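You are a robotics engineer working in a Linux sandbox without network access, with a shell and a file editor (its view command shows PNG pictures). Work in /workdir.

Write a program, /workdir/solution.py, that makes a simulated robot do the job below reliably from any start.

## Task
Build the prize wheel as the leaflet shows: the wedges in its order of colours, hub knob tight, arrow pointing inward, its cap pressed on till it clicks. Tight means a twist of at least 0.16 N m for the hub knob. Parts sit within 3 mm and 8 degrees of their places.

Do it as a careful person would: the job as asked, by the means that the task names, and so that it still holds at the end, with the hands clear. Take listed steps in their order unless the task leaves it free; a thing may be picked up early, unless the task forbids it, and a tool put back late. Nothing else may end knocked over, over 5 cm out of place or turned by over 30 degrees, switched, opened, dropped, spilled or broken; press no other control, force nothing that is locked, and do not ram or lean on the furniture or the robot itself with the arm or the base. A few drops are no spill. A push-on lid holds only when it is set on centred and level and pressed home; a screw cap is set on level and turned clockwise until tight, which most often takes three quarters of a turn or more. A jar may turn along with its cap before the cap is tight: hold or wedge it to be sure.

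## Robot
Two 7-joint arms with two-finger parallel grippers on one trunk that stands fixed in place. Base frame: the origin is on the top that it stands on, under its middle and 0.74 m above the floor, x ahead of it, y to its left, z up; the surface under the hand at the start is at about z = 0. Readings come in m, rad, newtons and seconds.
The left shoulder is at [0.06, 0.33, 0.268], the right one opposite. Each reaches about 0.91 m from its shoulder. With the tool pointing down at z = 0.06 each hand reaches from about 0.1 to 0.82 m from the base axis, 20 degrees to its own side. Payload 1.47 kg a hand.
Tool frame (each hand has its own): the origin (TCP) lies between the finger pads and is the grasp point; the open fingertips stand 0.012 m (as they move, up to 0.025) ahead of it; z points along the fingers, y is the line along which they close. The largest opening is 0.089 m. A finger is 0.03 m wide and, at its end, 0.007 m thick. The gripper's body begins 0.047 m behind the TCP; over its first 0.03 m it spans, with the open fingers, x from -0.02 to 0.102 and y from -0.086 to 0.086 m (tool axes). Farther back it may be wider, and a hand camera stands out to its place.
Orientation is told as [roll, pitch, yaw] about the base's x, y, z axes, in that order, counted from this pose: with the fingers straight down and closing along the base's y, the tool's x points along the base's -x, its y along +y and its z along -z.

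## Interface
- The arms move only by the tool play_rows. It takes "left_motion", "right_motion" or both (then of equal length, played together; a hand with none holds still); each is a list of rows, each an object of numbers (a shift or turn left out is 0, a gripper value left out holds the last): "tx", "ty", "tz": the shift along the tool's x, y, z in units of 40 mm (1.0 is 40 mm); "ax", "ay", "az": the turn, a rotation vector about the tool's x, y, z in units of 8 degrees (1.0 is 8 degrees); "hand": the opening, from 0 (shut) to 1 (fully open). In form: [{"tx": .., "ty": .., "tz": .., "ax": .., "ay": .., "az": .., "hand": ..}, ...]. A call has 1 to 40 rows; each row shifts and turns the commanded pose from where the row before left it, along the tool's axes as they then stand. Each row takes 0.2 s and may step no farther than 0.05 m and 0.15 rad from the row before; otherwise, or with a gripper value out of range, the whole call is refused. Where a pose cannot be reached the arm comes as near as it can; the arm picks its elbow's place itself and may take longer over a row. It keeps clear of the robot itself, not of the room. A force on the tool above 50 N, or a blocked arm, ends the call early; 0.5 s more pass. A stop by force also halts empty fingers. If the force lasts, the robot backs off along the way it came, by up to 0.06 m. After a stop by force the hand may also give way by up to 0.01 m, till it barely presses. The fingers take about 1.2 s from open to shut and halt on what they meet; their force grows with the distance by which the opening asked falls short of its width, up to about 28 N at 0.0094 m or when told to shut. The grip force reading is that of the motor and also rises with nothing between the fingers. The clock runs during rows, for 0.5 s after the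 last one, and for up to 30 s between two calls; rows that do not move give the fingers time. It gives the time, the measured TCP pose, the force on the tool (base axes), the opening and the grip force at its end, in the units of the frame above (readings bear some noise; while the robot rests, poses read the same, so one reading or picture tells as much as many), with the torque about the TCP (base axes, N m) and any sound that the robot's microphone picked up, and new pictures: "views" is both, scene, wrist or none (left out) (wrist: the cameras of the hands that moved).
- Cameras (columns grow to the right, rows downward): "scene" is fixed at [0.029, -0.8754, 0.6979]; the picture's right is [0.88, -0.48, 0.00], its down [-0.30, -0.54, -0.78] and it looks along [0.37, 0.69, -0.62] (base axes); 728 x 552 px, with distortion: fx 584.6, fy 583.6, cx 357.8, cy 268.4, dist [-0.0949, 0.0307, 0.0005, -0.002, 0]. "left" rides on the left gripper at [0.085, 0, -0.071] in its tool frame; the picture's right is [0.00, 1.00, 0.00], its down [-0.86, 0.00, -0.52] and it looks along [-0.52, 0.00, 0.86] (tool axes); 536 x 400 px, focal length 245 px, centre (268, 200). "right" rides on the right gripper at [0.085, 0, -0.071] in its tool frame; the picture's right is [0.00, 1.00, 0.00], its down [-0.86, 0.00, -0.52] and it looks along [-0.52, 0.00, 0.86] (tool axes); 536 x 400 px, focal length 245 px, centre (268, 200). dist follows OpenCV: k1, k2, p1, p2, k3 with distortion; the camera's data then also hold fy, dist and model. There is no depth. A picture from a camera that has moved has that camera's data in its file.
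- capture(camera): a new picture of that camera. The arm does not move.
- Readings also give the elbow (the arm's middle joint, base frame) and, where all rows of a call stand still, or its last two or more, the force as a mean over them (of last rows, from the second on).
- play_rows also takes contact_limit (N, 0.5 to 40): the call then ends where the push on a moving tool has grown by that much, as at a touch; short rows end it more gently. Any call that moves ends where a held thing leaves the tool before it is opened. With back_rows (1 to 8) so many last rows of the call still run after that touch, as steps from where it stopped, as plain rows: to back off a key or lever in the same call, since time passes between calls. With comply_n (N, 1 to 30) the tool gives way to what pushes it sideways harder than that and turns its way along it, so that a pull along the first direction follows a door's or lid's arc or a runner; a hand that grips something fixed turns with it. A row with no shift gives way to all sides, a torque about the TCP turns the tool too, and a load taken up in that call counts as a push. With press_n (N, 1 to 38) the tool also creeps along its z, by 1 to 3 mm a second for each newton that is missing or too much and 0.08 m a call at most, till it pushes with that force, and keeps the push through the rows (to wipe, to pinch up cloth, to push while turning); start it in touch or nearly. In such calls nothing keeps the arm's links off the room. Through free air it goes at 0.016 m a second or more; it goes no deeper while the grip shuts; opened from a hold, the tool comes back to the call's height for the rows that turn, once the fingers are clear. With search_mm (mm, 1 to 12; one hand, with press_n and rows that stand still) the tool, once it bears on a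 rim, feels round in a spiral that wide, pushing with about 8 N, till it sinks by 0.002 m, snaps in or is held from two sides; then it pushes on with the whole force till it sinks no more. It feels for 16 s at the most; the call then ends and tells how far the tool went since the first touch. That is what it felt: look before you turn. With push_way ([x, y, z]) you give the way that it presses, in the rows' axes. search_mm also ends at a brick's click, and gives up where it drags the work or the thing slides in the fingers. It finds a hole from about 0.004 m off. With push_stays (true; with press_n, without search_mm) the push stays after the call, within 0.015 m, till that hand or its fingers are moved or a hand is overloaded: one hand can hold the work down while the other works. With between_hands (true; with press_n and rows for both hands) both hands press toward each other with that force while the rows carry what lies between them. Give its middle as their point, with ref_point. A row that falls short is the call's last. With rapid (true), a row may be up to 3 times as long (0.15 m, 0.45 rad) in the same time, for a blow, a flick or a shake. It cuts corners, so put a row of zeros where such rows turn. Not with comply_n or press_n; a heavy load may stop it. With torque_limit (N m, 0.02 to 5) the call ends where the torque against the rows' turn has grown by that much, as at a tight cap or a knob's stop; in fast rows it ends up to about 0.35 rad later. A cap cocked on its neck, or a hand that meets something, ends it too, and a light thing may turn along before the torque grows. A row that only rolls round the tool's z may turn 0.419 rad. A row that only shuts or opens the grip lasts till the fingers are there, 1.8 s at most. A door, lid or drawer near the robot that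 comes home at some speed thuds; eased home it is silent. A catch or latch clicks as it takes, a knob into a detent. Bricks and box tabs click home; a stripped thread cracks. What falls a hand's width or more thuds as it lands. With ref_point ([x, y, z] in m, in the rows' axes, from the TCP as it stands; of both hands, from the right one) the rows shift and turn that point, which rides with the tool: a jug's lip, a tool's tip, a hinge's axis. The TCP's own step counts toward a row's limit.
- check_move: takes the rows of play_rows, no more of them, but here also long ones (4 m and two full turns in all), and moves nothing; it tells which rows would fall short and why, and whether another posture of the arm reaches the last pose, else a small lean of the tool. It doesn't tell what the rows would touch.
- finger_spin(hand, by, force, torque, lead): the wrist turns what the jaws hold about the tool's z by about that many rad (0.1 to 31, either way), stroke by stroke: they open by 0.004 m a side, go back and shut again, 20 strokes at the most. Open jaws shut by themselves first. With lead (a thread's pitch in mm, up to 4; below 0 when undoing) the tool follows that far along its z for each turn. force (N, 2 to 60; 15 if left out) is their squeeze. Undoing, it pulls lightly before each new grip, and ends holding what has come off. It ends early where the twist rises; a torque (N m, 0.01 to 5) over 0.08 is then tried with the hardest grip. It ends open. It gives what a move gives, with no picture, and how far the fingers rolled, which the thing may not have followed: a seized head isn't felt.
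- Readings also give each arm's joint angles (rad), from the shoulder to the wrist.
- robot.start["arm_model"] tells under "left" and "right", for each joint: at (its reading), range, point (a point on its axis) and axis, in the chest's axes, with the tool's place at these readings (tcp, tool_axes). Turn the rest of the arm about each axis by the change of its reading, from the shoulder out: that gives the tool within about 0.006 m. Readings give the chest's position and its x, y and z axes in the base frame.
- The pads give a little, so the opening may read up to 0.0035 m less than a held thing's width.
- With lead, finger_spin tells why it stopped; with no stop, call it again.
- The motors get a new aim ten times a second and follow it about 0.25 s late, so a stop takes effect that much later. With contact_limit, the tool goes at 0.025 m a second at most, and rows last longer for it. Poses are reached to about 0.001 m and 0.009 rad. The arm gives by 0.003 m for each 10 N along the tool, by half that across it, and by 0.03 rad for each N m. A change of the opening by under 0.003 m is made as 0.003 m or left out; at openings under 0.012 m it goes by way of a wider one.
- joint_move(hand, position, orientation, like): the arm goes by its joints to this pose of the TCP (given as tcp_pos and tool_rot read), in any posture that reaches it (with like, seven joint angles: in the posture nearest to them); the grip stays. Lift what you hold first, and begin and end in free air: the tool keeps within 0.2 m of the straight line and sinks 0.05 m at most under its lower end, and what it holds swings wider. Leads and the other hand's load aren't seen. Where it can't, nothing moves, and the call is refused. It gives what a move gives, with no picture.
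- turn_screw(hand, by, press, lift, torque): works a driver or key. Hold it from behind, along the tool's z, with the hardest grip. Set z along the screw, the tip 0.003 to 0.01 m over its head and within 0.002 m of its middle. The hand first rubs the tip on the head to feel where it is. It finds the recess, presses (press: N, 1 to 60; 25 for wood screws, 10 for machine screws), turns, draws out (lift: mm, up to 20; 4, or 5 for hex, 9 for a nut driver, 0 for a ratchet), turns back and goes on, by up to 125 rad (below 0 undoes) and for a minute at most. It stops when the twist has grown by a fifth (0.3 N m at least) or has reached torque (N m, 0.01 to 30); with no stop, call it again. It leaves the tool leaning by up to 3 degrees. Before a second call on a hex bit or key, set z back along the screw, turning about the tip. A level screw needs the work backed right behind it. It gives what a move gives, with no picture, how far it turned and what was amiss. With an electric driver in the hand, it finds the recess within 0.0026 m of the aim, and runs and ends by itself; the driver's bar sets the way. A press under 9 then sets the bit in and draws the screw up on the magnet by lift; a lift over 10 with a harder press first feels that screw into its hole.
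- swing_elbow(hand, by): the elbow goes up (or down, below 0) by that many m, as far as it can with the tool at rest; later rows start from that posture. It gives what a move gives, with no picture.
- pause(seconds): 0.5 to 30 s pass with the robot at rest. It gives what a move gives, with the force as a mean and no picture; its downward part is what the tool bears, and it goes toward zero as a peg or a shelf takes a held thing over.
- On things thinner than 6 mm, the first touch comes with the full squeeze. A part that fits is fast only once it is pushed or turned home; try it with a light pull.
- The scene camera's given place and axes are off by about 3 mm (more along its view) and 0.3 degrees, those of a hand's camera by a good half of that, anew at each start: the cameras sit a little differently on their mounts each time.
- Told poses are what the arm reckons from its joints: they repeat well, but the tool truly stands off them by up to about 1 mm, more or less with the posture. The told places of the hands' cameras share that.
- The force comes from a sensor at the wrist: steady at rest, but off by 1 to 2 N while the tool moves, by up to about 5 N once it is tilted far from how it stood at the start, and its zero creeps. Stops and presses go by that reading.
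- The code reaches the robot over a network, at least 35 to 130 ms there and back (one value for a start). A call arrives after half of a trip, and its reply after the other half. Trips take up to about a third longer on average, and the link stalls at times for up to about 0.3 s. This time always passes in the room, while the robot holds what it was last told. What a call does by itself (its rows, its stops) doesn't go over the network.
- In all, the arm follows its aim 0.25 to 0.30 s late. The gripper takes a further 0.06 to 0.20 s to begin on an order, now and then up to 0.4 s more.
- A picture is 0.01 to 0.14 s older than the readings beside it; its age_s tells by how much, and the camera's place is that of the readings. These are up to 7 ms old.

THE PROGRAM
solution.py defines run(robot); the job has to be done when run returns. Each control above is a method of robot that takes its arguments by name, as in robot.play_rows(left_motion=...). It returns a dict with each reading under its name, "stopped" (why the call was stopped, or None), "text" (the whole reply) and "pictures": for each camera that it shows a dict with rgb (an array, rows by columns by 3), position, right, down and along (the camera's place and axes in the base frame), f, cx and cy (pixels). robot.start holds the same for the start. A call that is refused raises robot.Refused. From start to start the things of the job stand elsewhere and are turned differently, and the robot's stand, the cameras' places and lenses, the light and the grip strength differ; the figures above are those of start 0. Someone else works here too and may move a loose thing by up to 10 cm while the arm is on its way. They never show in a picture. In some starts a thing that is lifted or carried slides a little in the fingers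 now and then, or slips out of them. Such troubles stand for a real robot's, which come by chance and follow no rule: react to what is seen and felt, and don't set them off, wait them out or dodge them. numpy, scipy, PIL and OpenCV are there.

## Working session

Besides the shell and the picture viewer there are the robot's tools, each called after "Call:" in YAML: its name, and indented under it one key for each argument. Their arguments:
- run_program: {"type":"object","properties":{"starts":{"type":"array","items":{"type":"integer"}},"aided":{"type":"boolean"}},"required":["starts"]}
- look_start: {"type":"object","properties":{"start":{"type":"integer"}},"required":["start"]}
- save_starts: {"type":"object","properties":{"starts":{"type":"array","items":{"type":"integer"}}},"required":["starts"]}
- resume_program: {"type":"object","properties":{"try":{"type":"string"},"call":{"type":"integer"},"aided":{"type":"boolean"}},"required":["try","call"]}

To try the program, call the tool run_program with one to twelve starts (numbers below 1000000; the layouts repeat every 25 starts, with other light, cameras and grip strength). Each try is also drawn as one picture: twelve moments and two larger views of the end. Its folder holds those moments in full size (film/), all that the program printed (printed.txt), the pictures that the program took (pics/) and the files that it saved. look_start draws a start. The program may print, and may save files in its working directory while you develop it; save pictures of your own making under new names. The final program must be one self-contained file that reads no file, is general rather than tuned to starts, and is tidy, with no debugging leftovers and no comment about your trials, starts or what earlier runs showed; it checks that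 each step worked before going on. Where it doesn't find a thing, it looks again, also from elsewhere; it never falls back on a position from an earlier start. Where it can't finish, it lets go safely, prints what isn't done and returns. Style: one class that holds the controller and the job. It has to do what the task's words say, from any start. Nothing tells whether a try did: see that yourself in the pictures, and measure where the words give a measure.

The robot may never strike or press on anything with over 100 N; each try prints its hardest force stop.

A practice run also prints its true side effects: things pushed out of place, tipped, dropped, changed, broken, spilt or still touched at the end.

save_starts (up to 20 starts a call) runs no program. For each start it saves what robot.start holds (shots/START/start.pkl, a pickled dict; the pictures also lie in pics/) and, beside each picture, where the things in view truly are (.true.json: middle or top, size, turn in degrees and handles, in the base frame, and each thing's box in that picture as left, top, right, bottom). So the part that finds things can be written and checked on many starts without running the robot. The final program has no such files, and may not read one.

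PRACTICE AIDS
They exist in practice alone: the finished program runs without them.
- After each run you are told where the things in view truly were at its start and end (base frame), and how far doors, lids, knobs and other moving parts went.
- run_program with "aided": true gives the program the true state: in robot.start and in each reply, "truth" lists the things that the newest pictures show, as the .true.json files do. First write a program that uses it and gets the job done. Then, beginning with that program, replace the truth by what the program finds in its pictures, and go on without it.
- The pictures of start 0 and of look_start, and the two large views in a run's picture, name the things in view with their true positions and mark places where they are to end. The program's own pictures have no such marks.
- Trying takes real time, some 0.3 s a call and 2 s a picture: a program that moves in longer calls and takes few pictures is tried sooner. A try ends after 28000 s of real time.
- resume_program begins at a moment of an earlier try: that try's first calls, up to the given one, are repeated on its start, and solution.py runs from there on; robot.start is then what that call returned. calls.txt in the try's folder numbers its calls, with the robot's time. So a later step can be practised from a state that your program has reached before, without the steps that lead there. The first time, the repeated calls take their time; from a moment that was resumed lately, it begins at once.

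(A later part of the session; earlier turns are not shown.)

Call:
run_program:
  starts: [63,52,54,59,61,62,64,65,66,67,68,70]

```text
start 63: the program ran to its end; ended at 774 s after 403 calls; force stops 0; side effects: none; picture: runs/022_start63/film.png
truly, at the start (base frame, m): wheel base middle [0.398, -0.216, 0.042], turned -89.0 degrees; thrust bearing middle [0.196, -0.289, 0.006], turned -47.0 degrees; wheel disc middle [0.428, -0.481, 0.015], turned -81.0 degrees; teal wedge middle [0.445, -0.023, 0.013], turned -90.0 degrees; yellow wedge middle [0.194, 0.287, 0.013], turned -163.0 degrees; purple wedge middle [0.505, 0.077, 0.013], turned 3.0 degrees; red wedge middle [0.141, -0.009, 0.013], turned 88.0 degrees; teal wedge middle [0.583, 0.218, 0.013], turned 96.0 degrees; yellow wedge middle [0.204, -0.13, 0.013], turned 63.0 degrees; purple wedge middle [0.317, 0.099, 0.013], turned 161.0 degrees; red wedge middle [0.341, 0.219, 0.013], turned 138.0 degrees; keeper ring middle [0.413, -0.652, 0.006], turned -90.0 degrees; brass spacer middle [0.209, -0.671, 0.005], turned -169.0 degrees; pointer post middle [0.507, -0.005, 0.037], turned -74.0 degrees; pointer arrow middle [0.126, -0.41, 0.005], turned 43.0 degrees; hub knob middle [0.606, -0.742, 0.014], turned -72.0 degrees
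truly, at the end (base frame, m): wheel base middle [0.398, -0.215, 0.042], turned -90.0 degrees; wheel disc middle [0.398, -0.215, 0.047], turned -44.0 degrees; teal wedge middle [0.4, -0.276, 0.051], turned -89.0 degrees; yellow wedge middle [0.442, -0.257, 0.051], turned -45.0 degrees; purple wedge middle [0.337, -0.217, 0.051], turned -179.0 degrees; red wedge middle [0.356, -0.26, 0.051], turned -133.0 degrees; teal wedge middle [0.396, -0.155, 0.051], turned 92.0 degrees; yellow wedge middle [0.353, -0.173, 0.051], turned 136.0 degrees; purple wedge middle [0.457, -0.213, 0.051], turned 1.0 degrees; red wedge middle [0.44, -0.171, 0.051], turned 46.0 degrees; keeper ring middle [0.398, -0.215, 0.052], turned -44.0 degrees; brass spacer middle [0.397, -0.215, 0.067], turned -145.0 degrees; pointer post middle [0.499, -0.315, 0.057], turned -135.0 degrees; pointer arrow middle [0.485, -0.3, 0.077], turned -45.0 degrees; hub knob middle [0.398, -0.215, 0.087], turned 68.0 degrees; pointer cap middle [0.499, -0.315, 0.091], turned -45.0 degrees
wall 2077 cpu 41 built 17

start 52: the program ran to its end; ended at 682 s after 350 calls; force stops 0; side effects: none; picture: runs/022_start52/film.png
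truly, at the start (base frame, m): wheel base middle [0.418, -0.027, 0.042], turned -96.0 degrees; thrust bearing middle [0.184, -0.386, 0.006], turned -11.0 degrees; wheel disc middle [0.41, -0.314, 0.015], turned -87.0 degrees; teal wedge middle [0.352, 0.258, 0.013], turned -112.0 degrees; yellow wedge middle [0.215, 0.418, 0.013], turned -164.0 degrees; purple wedge middle [0.562, 0.26, 0.013], turned 96.0 degrees; red wedge middle [0.239, 0.216, 0.013], turned -87.0 degrees; teal wedge middle [0.587, 0.423, 0.013], turned -52.0 degrees; yellow wedge middle [0.192, -0.082, 0.013], turned -175.0 degrees; purple wedge middle [0.161, 0.106, 0.013], turned -174.0 degrees; red wedge middle [0.327, 0.474, 0.013], turned 178.0 degrees; keeper ring middle [0.147, -0.483, 0.006], turned -155.0 degrees; brass spacer middle [0.427, -0.5, 0.005], turned -30.0 degrees; pointer post middle [0.514, 0.139, 0.037], turned -93.0 degrees; pointer arrow middle [0.244, -0.56, 0.005], turned 130.0 degrees; hub knob middle [0.2, -0.21, 0.014], turned 82.0 degrees
truly, at the end (base frame, m): wheel base middle [0.418, -0.028, 0.042], turned -96.0 degrees; wheel disc middle [0.418, -0.028, 0.047], turned -51.0 degrees; teal wedge middle [0.424, 0.033, 0.051], turned 84.0 degrees; yellow wedge middle [0.38, 0.02, 0.051], turned 128.0 degrees; purple wedge middle [0.478, -0.034, 0.051], turned -6.0 degrees; red wedge middle [0.371, -0.066, 0.051], turned -141.0 degrees; teal wedge middle [0.411, -0.088, 0.051], turned -96.0 degrees; yellow wedge middle [0.456, -0.075, 0.051], turned -51.0 degrees; purple wedge middle [0.357, -0.02, 0.051], turned 174.0 degrees; red wedge middle [0.465, 0.01, 0.051], turned 39.0 degrees; keeper ring middle [0.419, -0.028, 0.052], turned -116.0 degrees;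 brass spacer middle [0.418, -0.028, 0.067], turned 76.0 degrees; pointer post middle [0.506, -0.138, 0.057], turned -141.0 degrees; pointer arrow middle [0.494, -0.122, 0.077], turned -52.0 degrees; hub knob middle [0.418, -0.028, 0.087], turned 106.0 degrees; pointer cap middle [0.506, -0.138, 0.091], turned -52.0 degrees
wall 1791 cpu 36 built 17

start 54: the program ran to its end; ended at 785 s after 397 calls; force stops 0; side effects: none; picture: runs/022_start54/film.png
truly, at the start (base frame, m): wheel base middle [0.363, 0.075, 0.042], turned -87.0 degrees; thrust bearing middle [0.148, 0.061, 0.006], turned 73.0 degrees; wheel disc middle [0.384, -0.208, 0.015], turned -77.0 degrees; teal wedge middle [0.372, 0.274, 0.013], turned -34.0 degrees; yellow wedge middle [0.296, 0.583, 0.013], turned -71.0 degrees; purple wedge middle [0.401, 0.535, 0.013], turned -91.0 degrees; red wedge middle [0.165, 0.253, 0.013], turned 117.0 degrees; teal wedge middle [0.557, 0.557, 0.013], turned -135.0 degrees; yellow wedge middle [0.183, 0.392, 0.013], turned -66.0 degrees; purple wedge middle [0.317, 0.407, 0.013], turned 179.0 degrees; red wedge middle [0.601, 0.414, 0.013], turned 97.0 degrees; keeper ring middle [0.164, -0.155, 0.006], turned 175.0 degrees; brass spacer middle [0.275, -0.395, 0.005], turned 88.0 degrees; pointer post middle [0.493, 0.228, 0.037], turned -92.0 degrees; pointer arrow middle [0.422, -0.457, 0.005], turned -68.0 degrees; pointer cap middle [0.402, -0.384, 0.008], turned -127.0 degrees
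truly, at the end (base frame, m): wheel base middle [0.362, 0.075, 0.042], turned -87.0 degrees; wheel disc middle [0.362, 0.075, 0.047], turned -88.0 degrees; teal wedge middle [0.365, 0.014, 0.051], turned -88.0 degrees; yellow wedge middle [0.407, 0.033, 0.051], turned -43.0 degrees; purple wedge middle [0.301, 0.073, 0.051], turned -178.0 degrees; red wedge middle [0.404, 0.119, 0.051], turned 47.0 degrees; teal wedge middle [0.36, 0.135, 0.051], turned 92.0 degrees; yellow wedge middle [0.318, 0.116, 0.051], turned 137.0 degrees; purple wedge middle [0.423, 0.076, 0.051], turned 2.0 degrees; red wedge middle [0.321, 0.03, 0.051], turned -134.0 degrees; keeper ring middle [0.362, 0.075, 0.052], turned -161.0 degrees; brass spacer middle [0.362, 0.075, 0.067], turned 158.0 degrees; pointer post middle [0.467, -0.02, 0.057], turned -132.0 degrees; pointer arrow middle [0.452, -0.006, 0.077], turned -43.0 degrees; hub knob middle [0.362, 0.075, 0.087], turned 81.0 degrees; pointer cap middle [0.467, -0.02, 0.091], turned -42.0 degrees
wall 2034 cpu 43 built 17

start 59: the program ran to its end; ended at 715 s after 359 calls; force stops 0; side effects: none; picture: runs/022_start59/film.png
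truly, at the start (base frame, m): wheel base middle [0.4, 0.188, 0.042], turned -86.0 degrees; thrust bearing middle [0.209, -0.081, 0.006], turned 143.0 degrees; wheel disc middle [0.408, -0.131, 0.015], turned -75.0 degrees; teal wedge middle [0.41, 0.387, 0.013], turned -68.0 degrees; yellow wedge middle [0.046, 0.479, 0.013], turned 2.0 degrees; purple wedge middle [0.616, 0.5, 0.013], turned -15.0 degrees; red wedge middle [0.266, 0.526, 0.013], turned -35.0 degrees; teal wedge middle [0.497, 0.676, 0.013], turned 176.0 degrees; purple wedge middle [0.286, 0.398, 0.013], turned 107.0 degrees; red wedge middle [0.421, 0.504, 0.013], turned 14.0 degrees; brass spacer middle [0.308, -0.322, 0.005], turned -165.0 degrees; pointer post middle [0.5, 0.411, 0.037], turned -63.0 degrees; pointer arrow middle [0.617, -0.134, 0.005], turned 140.0 degrees; hub knob middle [0.628, -0.313, 0.014], turned 28.0 degrees; pointer cap middle [0.149, -0.285, 0.008], turned -140.0 degrees; leaflet middle [0.683, 0.18, 0.133], turned -90.0 degrees
truly, at the end (base frame, m): wheel base middle [0.4, 0.187, 0.042], turned -86.0 degrees; wheel disc middle [0.401, 0.187, 0.047], turned -40.0 degrees; teal wedge middle [0.406, 0.126, 0.051], turned -84.0 degrees; yellow wedge middle [0.353, 0.226, 0.051], turned 140.0 degrees; purple wedge middle [0.34, 0.181, 0.051], turned -175.0 degrees; red wedge middle [0.439, 0.234, 0.051], turned 50.0 degrees; teal wedge middle [0.394, 0.248, 0.051], turned 95.0 degrees; yellow wedge middle [0.447, 0.148, 0.051], turned -39.0 degrees; purple wedge middle [0.46, 0.193, 0.051], turned 6.0 degrees; red wedge middle [0.361, 0.14, 0.051], turned -129.0 degrees; keeper ring middle [0.401, 0.187, 0.052], turned -99.0 degrees; brass spacer middle [0.4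, 0.187, 0.067], turned -47.0 degrees; pointer post middle [0.508, 0.095, 0.057], turned -131.0 degrees; pointer arrow middle [0.493, 0.109, 0.077], turned -42.0 degrees; hub knob middle [0.4, 0.187, 0.087], turned 41.0 degrees; pointer cap middle [0.508, 0.095, 0.091], turned -41.0 degrees
wall 1933 cpu 36 built 17

start 61: the program ran to its end; ended at 734 s after 366 calls; force stops 0; side effects: none; picture: runs/022_start61/film.png
truly, at the start (base frame, m): wheel base middle [0.436, 0.137, 0.042], turned -85.0 degrees; thrust bearing middle [0.218, -0.076, 0.006], turned -177.0 degrees; wheel disc middle [0.426, -0.14, 0.015], turned -76.0 degrees; teal wedge middle [0.194, 0.125, 0.013], turned -7.0 degrees; yellow wedge middle [0.248, 0.524, 0.013], turned -136.0 degrees; purple wedge middle [0.589, 0.45, 0.013], turned 43.0 degrees; teal wedge middle [0.589, 0.597, 0.013], turned 102.0 degrees; yellow wedge middle [0.222, 0.274, 0.013], turned -16.0 degrees; purple wedge middle [0.204, 0.386, 0.013], turned 174.0 degrees; red wedge middle [0.466, 0.616, 0.013], turned 140.0 degrees; keeper ring middle [0.211, 0.03, 0.006], turned 112.0 degrees; brass spacer middle [0.135, -0.161, 0.005], turned 132.0 degrees; pointer post middle [0.434, 0.346, 0.037], turned -45.0 degrees; pointer arrow middle [0.218, -0.342, 0.005], turned -93.0 degrees; hub knob middle [0.343, -0.37, 0.014], turned 70.0 degrees; pointer cap middle [0.46, -0.305, 0.008], turned 35.0 degrees
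truly, at the end (base frame, m): wheel base middle [0.435, 0.136, 0.042], turned -85.0 degrees; wheel disc middle [0.435, 0.136, 0.047], turned -85.0 degrees; teal wedge middle [0.429, 0.197, 0.051], turned 95.0 degrees; yellow wedge middle [0.482, 0.097, 0.051], turned -40.0 degrees; purple wedge middle [0.374, 0.13, 0.051], turned -175.0 degrees; red wedge middle [0.396, 0.089, 0.051], turned -129.0 degrees; teal wedge middle [0.44, 0.075, 0.051], turned -85.0 degrees; yellow wedge middle [0.388, 0.175, 0.051], turned 141.0 degrees; purple wedge middle [0.496, 0.141, 0.051], turned 5.0 degrees; red wedge middle [0.473, 0.182, 0.051], turned 50.0 degrees; keeper ring middle [0.435, 0.136, 0.052], turned 140.0 degrees; brass spacer middle [0.435, 0.136, 0.067], turned 114.0 degrees; pointer post middle [0.544, 0.046, 0.057], turned 140.0 degrees; pointer arrow middle [0.529, 0.059, 0.077], turned -40.0 degrees; hub knob middle [0.435, 0.136, 0.087], turned 84.0 degrees; pointer cap middle [0.544, 0.046, 0.091], turned 50.0 degrees
wall 1805 cpu 38 built 17

start 62: the program ran to its end; ended at 734 s after 375 calls; force stops 0; side effects: none; picture: runs/022_start62/film.png
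truly, at the start (base frame, m): wheel base middle [0.403, -0.231, 0.042], turned -87.0 degrees; thrust bearing middle [0.218, -0.215, 0.006], turned -121.0 degrees; wheel disc middle [0.4, -0.509, 0.015], turned -81.0 degrees; teal wedge middle [0.393, -0.035, 0.013], turned 5.0 degrees; yellow wedge middle [0.416, 0.192, 0.013], turned 1.0 degrees; purple wedge middle [0.549, 0.085, 0.013], turned -93.0 degrees; red wedge middle [0.187, 0.141, 0.013], turned 147.0 degrees; teal wedge middle [0.657, 0.132, 0.013], turned 172.0 degrees; yellow wedge middle [0.292, 0.02, 0.013], turned -179.0 degrees; purple wedge middle [0.447, 0.08, 0.013], turned 168.0 degrees; red wedge middle [0.207, -0.122, 0.013], turned 114.0 degrees; keeper ring middle [0.082, -0.46, 0.006], turned 125.0 degrees; brass spacer middle [0.161, -0.591, 0.005], turned -177.0 degrees; pointer post middle [0.53, -0.064, 0.037], turned -103.0 degrees; pointer arrow middle [0.18, -0.38, 0.005], turned 35.0 degrees; hub knob middle [0.368, -0.731, 0.014], turned 79.0 degrees
truly, at the end (base frame, m): wheel base middle [0.403, -0.231, 0.042], turned -87.0 degrees; wheel disc middle [0.404, -0.232, 0.047], turned 1.0 degrees; teal wedge middle [0.405, -0.293, 0.051], turned -88.0 degrees; yellow wedge middle [0.36, -0.189, 0.051], turned 137.0 degrees; purple wedge middle [0.464, -0.23, 0.051], turned 2.0 degrees; red wedge middle [0.446, -0.187, 0.051], turned 47.0 degrees; teal wedge middle [0.402, -0.171, 0.051], turned 91.0 degrees; yellow wedge middle [0.448, -0.274, 0.051], turned -43.0 degrees; purple wedge middle [0.343, -0.233, 0.051], turned -179.0 degrees; red wedge middle [0.361, -0.276, 0.051], turned -134.0 degrees; keeper ring middle [0.404, -0.232, 0.052], turned -166.0 degrees;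 brass spacer middle [0.403, -0.231, 0.067], turned -149.0 degrees; pointer post middle [0.509, -0.326, 0.057], turned -42.0 degrees; pointer arrow middle [0.494, -0.313, 0.077], turned -42.0 degrees; hub knob middle [0.403, -0.231, 0.087], turned 90.0 degrees; pointer cap middle [0.509, -0.326, 0.091], turned -131.0 degrees
wall 1884 cpu 34 built 17

start 64: the program ran to its end; ended at 216 s after 133 calls; force stops 0; side effects: none; picture: runs/022_start64/film.png
truly, at the start (base frame, m): wheel base middle [0.522, -0.228, 0.042], turned -46.0 degrees; thrust bearing middle [0.468, -0.478, 0.006], turned 57.0 degrees; wheel disc middle [0.744, -0.402, 0.015], turned -32.0 degrees; teal wedge middle [0.311, -0.157, 0.013], turned -6.0 degrees; yellow wedge middle [0.084, -0.136, 0.013], turned 172.0 degrees; purple wedge middle [0.404, -0.052, 0.013], turned -50.0 degrees; red wedge middle [0.21, -0.104, 0.013], turned 42.0 degrees; teal wedge middle [0.45, 0.189, 0.013], turned -31.0 degrees; yellow wedge middle [0.423, -0.407, 0.013], turned 36.0 degrees; purple wedge middle [0.205, -0.302, 0.013], turned 7.0 degrees; red wedge middle [0.297, 0.073, 0.013], turned 162.0 degrees; keeper ring middle [0.492, -0.561, 0.006], turned -36.0 degrees; brass spacer middle [0.875, -0.596, 0.005], turned 83.0 degrees; pointer post middle [0.481, -0.024, 0.037], turned -2.0 degrees; pointer arrow middle [0.662, -0.73, 0.005], turned 77.0 degrees; hub knob middle [0.57, -0.467, 0.014], turned -140.0 degrees
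truly, at the end (base frame, m): wheel base middle [0.522, -0.228, 0.042], turned -46.0 degrees; wheel disc middle [0.521, -0.228, 0.047], turned -48.0 degrees; teal wedge middle [0.311, -0.157, 0.013], turned -6.0 degrees; yellow wedge middle [0.582, -0.232, 0.051], turned -3.0 degrees; purple wedge middle [0.404, -0.052, 0.013], turned -50.0 degrees; red wedge middle [0.525, -0.168, 0.051], turned 88.0 degrees; teal wedge middle [0.45, 0.189, 0.013], turned -31.0 degrees; yellow wedge middle [0.423, -0.407, 0.013], turned 36.0 degrees; purple wedge middle [0.567, -0.187, 0.051], turned 42.0 degrees; red wedge middle [0.297, 0.073, 0.013], turned 162.0 degrees; keeper ring middle [0.492, -0.561, 0.006], turned -36.0 degrees; brass spacer middle [0.875, -0.596, 0.005], turned 83.0 degrees; pointer post middle [0.481, -0.024, 0.037], turned -2.0 degrees; pointer arrow middle [0.662, -0.73, 0.005], turned 77.0 degrees; hub knob middle [0.57, -0.467, 0.014], turned -140.0 degrees; pointer cap middle [0.653, -0.636, 0.008], turned 132.0 degrees
wall 498 cpu 34 built 6  raise RuntimeError(f"the {kind} is out of reach")
RuntimeError: the teal is out of reach

start 65: the program ran to its end; ended at 738 s after 376 calls; force stops 0; side effects: none; picture: runs/022_start65/film.png
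truly, at the start (base frame, m): wheel base middle [0.397, 0.08, 0.042], turned -91.0 degrees; wheel disc middle [0.404, -0.228, 0.015], turned -89.0 degrees; teal wedge middle [0.218, 0.298, 0.013], turned 13.0 degrees; yellow wedge middle [0.397, 0.273, 0.013], turned 108.0 degrees; purple wedge middle [0.505, 0.377, 0.013], turned 3.0 degrees; red wedge middle [0.224, 0.544, 0.013], turned -28.0 degrees; teal wedge middle [0.398, 0.506, 0.013], turned -139.0 degrees; yellow wedge middle [0.161, 0.166, 0.013], turned 51.0 degrees; purple wedge middle [0.391, 0.385, 0.013], turned 175.0 degrees; red wedge middle [0.621, 0.418, 0.013], turned 176.0 degrees; keeper ring middle [0.177, -0.008, 0.006], turned -39.0 degrees; brass spacer middle [0.219, -0.165, 0.005], turned -52.0 degrees; pointer post middle [0.551, 0.161, 0.037], turned -84.0 degrees; pointer arrow middle [0.255, -0.465, 0.005], turned 170.0 degrees; hub knob middle [0.595, -0.334, 0.014], turned -46.0 degrees; pointer cap middle [0.588, -0.184, 0.008], turned 162.0 degrees
truly, at the end (base frame, m): wheel base middle [0.398, 0.08, 0.042], turned -91.0 degrees; wheel disc middle [0.398, 0.079, 0.047], turned -92.0 degrees; teal wedge middle [0.4, 0.14, 0.051], turned 88.0 degrees; yellow wedge middle [0.358, 0.124, 0.051], turned 133.0 degrees; purple wedge middle [0.338, 0.082, 0.051], turned 178.0 degrees; red wedge middle [0.443, 0.121, 0.051], turned 43.0 degrees; teal wedge middle [0.396, 0.019, 0.051], turned -92.0 degrees; yellow wedge middle [0.44, 0.035, 0.051], turned -47.0 degrees; purple wedge middle [0.459, 0.077, 0.051], turned -3.0 degrees; red wedge middle [0.353, 0.038, 0.051], turned -137.0 degrees; keeper ring middle [0.399, 0.08, 0.052], turned -86.0 degrees; brass spacer middle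 [0.398, 0.079, 0.067], turned -10.0 degrees; pointer post middle [0.496, -0.022, 0.057], turned -136.0 degrees; pointer arrow middle [0.482, -0.008, 0.077], turned -46.0 degrees; hub knob middle [0.398, 0.08, 0.087], turned 34.0 degrees; pointer cap middle [0.496, -0.022, 0.091], turned -136.0 degrees
wall 1913 cpu 42 built 17

start 66: the program ran to its end; ended at 731 s after 341 calls; force stops 0; side effects: none; picture: runs/022_start66/film.png
truly, at the start (base frame, m): wheel base middle [0.436, 0.076, 0.042], turned -89.0 degrees; thrust bearing middle [0.232, -0.12, 0.006], turned 174.0 degrees; wheel disc middle [0.438, -0.204, 0.015], turned -82.0 degrees; teal wedge middle [0.284, 0.291, 0.013], turned -163.0 degrees; yellow wedge middle [0.163, 0.455, 0.013], turned 155.0 degrees; purple wedge middle [0.429, 0.331, 0.013], turned 44.0 degrees; red wedge middle [0.086, 0.18, 0.013], turned -4.0 degrees; teal wedge middle [0.634, 0.402, 0.013], turned -134.0 degrees; yellow wedge middle [0.245, 0.156, 0.013], turned -96.0 degrees; purple wedge middle [0.283, 0.411, 0.013], turned -171.0 degrees; red wedge middle [0.402, 0.461, 0.013], turned 66.0 degrees; keeper ring middle [0.162, 0.04, 0.006], turned -2.0 degrees; brass spacer middle [0.336, -0.457, 0.005], turned -30.0 degrees; pointer post middle [0.549, 0.256, 0.037], turned -80.0 degrees; pointer arrow middle [0.255, -0.211, 0.005], turned 40.0 degrees; hub knob middle [0.081, -0.128, 0.014], turned -141.0 degrees
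truly, at the end (base frame, m): wheel base middle [0.436, 0.076, 0.042], turned -89.0 degrees; wheel disc middle [0.436, 0.076, 0.047], turned -45.0 degrees; teal wedge middle [0.436, 0.016, 0.051], turned -90.0 degrees; yellow wedge middle [0.393, 0.119, 0.051], turned 135.0 degrees; purple wedge middle [0.376, 0.076, 0.051], turned 179.0 degrees; red wedge middle [0.48, 0.119, 0.051], turned 44.0 degrees; teal wedge middle [0.436, 0.137, 0.051], turned 90.0 degrees; yellow wedge middle [0.479, 0.033, 0.051], turned -45.0 degrees; purple wedge middle [0.496, 0.076, 0.051], turned -1.0 degrees; red wedge middle [0.393, 0.033, 0.051], turned -135.0 degrees; keeper ring middle [0.437, 0.076, 0.052], turned 20.0 degrees; brass spacer middle [0.436, 0.077, 0.067], turned -7.0 degrees; pointer post middle [0.538, -0.021, 0.057], turned -44.0 degrees; pointer arrow middle [0.524, -0.007, 0.077], turned -44.0 degrees; hub knob middle [0.436, 0.076, 0.087], turned -21.0 degrees; pointer cap middle [0.538, -0.021, 0.091], turned -134.0 degrees
wall 1852 cpu 39 built 17

start 67: the program ran to its end; ended at 500 s after 309 calls; force stops 0; side effects: none; picture: runs/022_start67/film.png
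truly, at the start (base frame, m): wheel base middle [0.363, 0.085, 0.042], turned -90.0 degrees; thrust bearing middle [0.064, -0.141, 0.006], turned -79.0 degrees; wheel disc middle [0.397, -0.222, 0.015], turned -74.0 degrees; teal wedge middle [0.172, 0.269, 0.013], turned 39.0 degrees; yellow wedge middle [0.144, 0.483, 0.013], turned -83.0 degrees; purple wedge middle [0.347, 0.579, 0.013], turned -76.0 degrees; red wedge middle [0.135, 0.145, 0.013], turned 5.0 degrees; teal wedge middle [0.62, 0.497, 0.013], turned 166.0 degrees; yellow wedge middle [0.528, 0.383, 0.013], turned -75.0 degrees; purple wedge middle [0.316, 0.292, 0.013], turned -115.0 degrees; red wedge middle [0.402, 0.446, 0.013], turned 132.0 degrees; keeper ring middle [0.131, 0.042, 0.006], turned 130.0 degrees; brass spacer middle [0.181, -0.134, 0.005], turned 72.0 degrees; pointer post middle [0.523, 0.144, 0.037], turned -100.0 degrees; pointer arrow middle [0.539, -0.42, 0.005], turned 134.0 degrees; hub knob middle [0.718, -0.376, 0.014], turned -71.0 degrees
truly, at the end (base frame, m): wheel base middle [0.363, 0.085, 0.042], turned -90.0 degrees; wheel disc middle [0.363, 0.085, 0.047], turned 0.0 degrees; teal wedge middle [0.364, 0.147, 0.051], turned 89.0 degrees; yellow wedge middle [0.405, 0.042, 0.051], turned -46.0 degrees; purple wedge middle [0.424, 0.085, 0.051], turned -1.0 degrees; red wedge middle [0.319, 0.042, 0.051], turned -135.0 degrees; teal wedge middle [0.362, 0.024, 0.051], turned -90.0 degrees; yellow wedge middle [0.32, 0.129, 0.051], turned 135.0 degrees; purple wedge middle [0.302, 0.086, 0.051], turned 179.0 degrees; red wedge middle [0.407, 0.128, 0.051], turned 45.0 degrees; keeper ring middle [0.363, 0.086, 0.052], turned 84.0 degrees; brass spacer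 middle [0.322, -0.042, 0.019], turned 33.0 degrees; pointer post middle [0.523, 0.144, 0.037], turned -100.0 degrees; pointer arrow middle [0.539, -0.42, 0.005], turned 134.0 degrees; hub knob middle [0.718, -0.376, 0.014], turned -71.0 degrees; pointer cap middle [0.702, -0.219, 0.008], turned -88.0 degrees
wall 903 cpu 33 built 12                               ^^^^^^^^^^^^^^^^^^^^^^^^^^^^
KeyboardInterrupt: lost spacer

start 68: the program ran to its end; ended at 723 s after 365 calls; force stops 0; side effects: none; picture: runs/022_start68/film.png
truly, at the start (base frame, m): wheel base middle [0.415, 0.192, 0.042], turned 90.0 degrees; thrust bearing middle [0.192, -0.311, 0.006], turned -142.0 degrees; wheel disc middle [0.439, -0.072, 0.015], turned -83.0 degrees; teal wedge middle [0.155, 0.149, 0.013], turned -167.0 degrees; yellow wedge middle [0.272, 0.624, 0.013], turned 172.0 degrees; purple wedge middle [0.549, 0.479, 0.013], turned -177.0 degrees; red wedge middle [0.145, 0.501, 0.013], turned -21.0 degrees; teal wedge middle [0.549, 0.692, 0.013], turned -7.0 degrees; yellow wedge middle [0.299, 0.45, 0.013], turned -166.0 degrees; purple wedge middle [0.441, 0.524, 0.013], turned 179.0 degrees; red wedge middle [0.403, 0.651, 0.013], turned 44.0 degrees; keeper ring middle [0.203, 0.048, 0.006], turned 160.0 degrees; brass spacer middle [0.241, -0.173, 0.005], turned -152.0 degrees; pointer post middle [0.408, 0.37, 0.037], turned -77.0 degrees; pointer arrow middle [0.504, -0.332, 0.005], turned 41.0 degrees; hub knob middle [0.277, -0.293, 0.014], turned 91.0 degrees
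truly, at the end (base frame, m): wheel base middle [0.414, 0.193, 0.042], turned 89.0 degrees; wheel disc middle [0.414, 0.193, 0.047], turned -47.0 degrees; teal wedge middle [0.413, 0.132, 0.051], turned -91.0 degrees; yellow wedge middle [0.373, 0.237, 0.051], turned 133.0 degrees; purple wedge middle [0.476, 0.191, 0.051], turned -2.0 degrees; red wedge middle [0.459, 0.234, 0.051], turned 43.0 degrees; teal wedge middle [0.416, 0.253, 0.051], turned 88.0 degrees; yellow wedge middle [0.456, 0.148, 0.051], turned -46.0 degrees; purple wedge middle [0.354, 0.195, 0.051], turned 179.0 degrees; red wedge middle [0.37, 0.151, 0.051], turned -137.0 degrees; keeper ring middle [0.414, 0.192, 0.052], turned -180.0 degrees; brass spacer middle [0.415, 0.192, 0.067], turned -86.0 degrees; pointer post middle [0.315, 0.294, 0.057], turned -136.0 degrees; pointer arrow middle [0.33, 0.28, 0.077], turned 135.0 degrees; hub knob middle [0.414, 0.193, 0.087], turned 163.0 degrees; pointer cap middle [0.315, 0.294, 0.091], turned -135.0 degrees
wall 1939 cpu 34 built 17

start 70: the program ran to its end; ended at 735 s after 386 calls; force stops 0; side effects: none; picture: runs/022_start70/film.png
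truly, at the start (base frame, m): wheel base middle [0.366, 0.089, 0.042], turned -89.0 degrees; wheel disc middle [0.428, -0.19, 0.015], turned -79.0 degrees; teal wedge middle [0.376, 0.278, 0.013], turned 3.0 degrees; yellow wedge middle [0.091, 0.474, 0.013], turned -38.0 degrees; purple wedge middle [0.594, 0.381, 0.013], turned -138.0 degrees; red wedge middle [0.257, 0.391, 0.013], turned 175.0 degrees; teal wedge middle [0.551, 0.505, 0.013], turned -9.0 degrees; purple wedge middle [0.437, 0.415, 0.013], turned -165.0 degrees; red wedge middle [0.313, 0.608, 0.013], turned 142.0 degrees; brass spacer middle [0.058, -0.149, 0.005], turned 144.0 degrees; pointer post middle [0.451, 0.331, 0.037], turned -79.0 degrees; pointer arrow middle [0.199, -0.334, 0.005], turned 54.0 degrees; hub knob middle [0.476, -0.381, 0.014], turned 129.0 degrees; leaflet middle [0.683, 0.08, 0.133], turned -90.0 degrees; pad retainer middle [0.414, 0.71, 0.007], turned 180.0 degrees
truly, at the end (base frame, m): wheel base middle [0.366, 0.089, 0.042], turned -89.0 degrees; wheel disc middle [0.366, 0.088, 0.047], turned -3.0 degrees; teal wedge middle [0.363, 0.028, 0.051], turned -93.0 degrees; yellow wedge middle [0.326, 0.134, 0.051], turned 132.0 degrees; purple wedge middle [0.428, 0.085, 0.051], turned -3.0 degrees; red wedge middle [0.321, 0.048, 0.051], turned -138.0 degrees; teal wedge middle [0.37, 0.148, 0.051], turned 87.0 degrees; yellow wedge middle [0.406, 0.044, 0.051], turned -48.0 degrees; purple wedge middle [0.305, 0.092, 0.051], turned 176.0 degrees; red wedge middle [0.412, 0.129, 0.051], turned 42.0 degrees; keeper ring middle [0.366, 0.089, 0.052], turned 28.0 degrees; brass spacer middle [0.366, 0.089, 0.067], turned -107.0 degrees; pointer post middle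 [0.468, -0.01, 0.057], turned -134.0 degrees; pointer arrow middle [0.453, 0.004, 0.077], turned -44.0 degrees; hub knob middle [0.366, 0.089, 0.087], turned 177.0 degrees; pointer cap middle [0.468, -0.01, 0.091], turned 46.0 degrees
wall 1967 cpu 37 built 17
```

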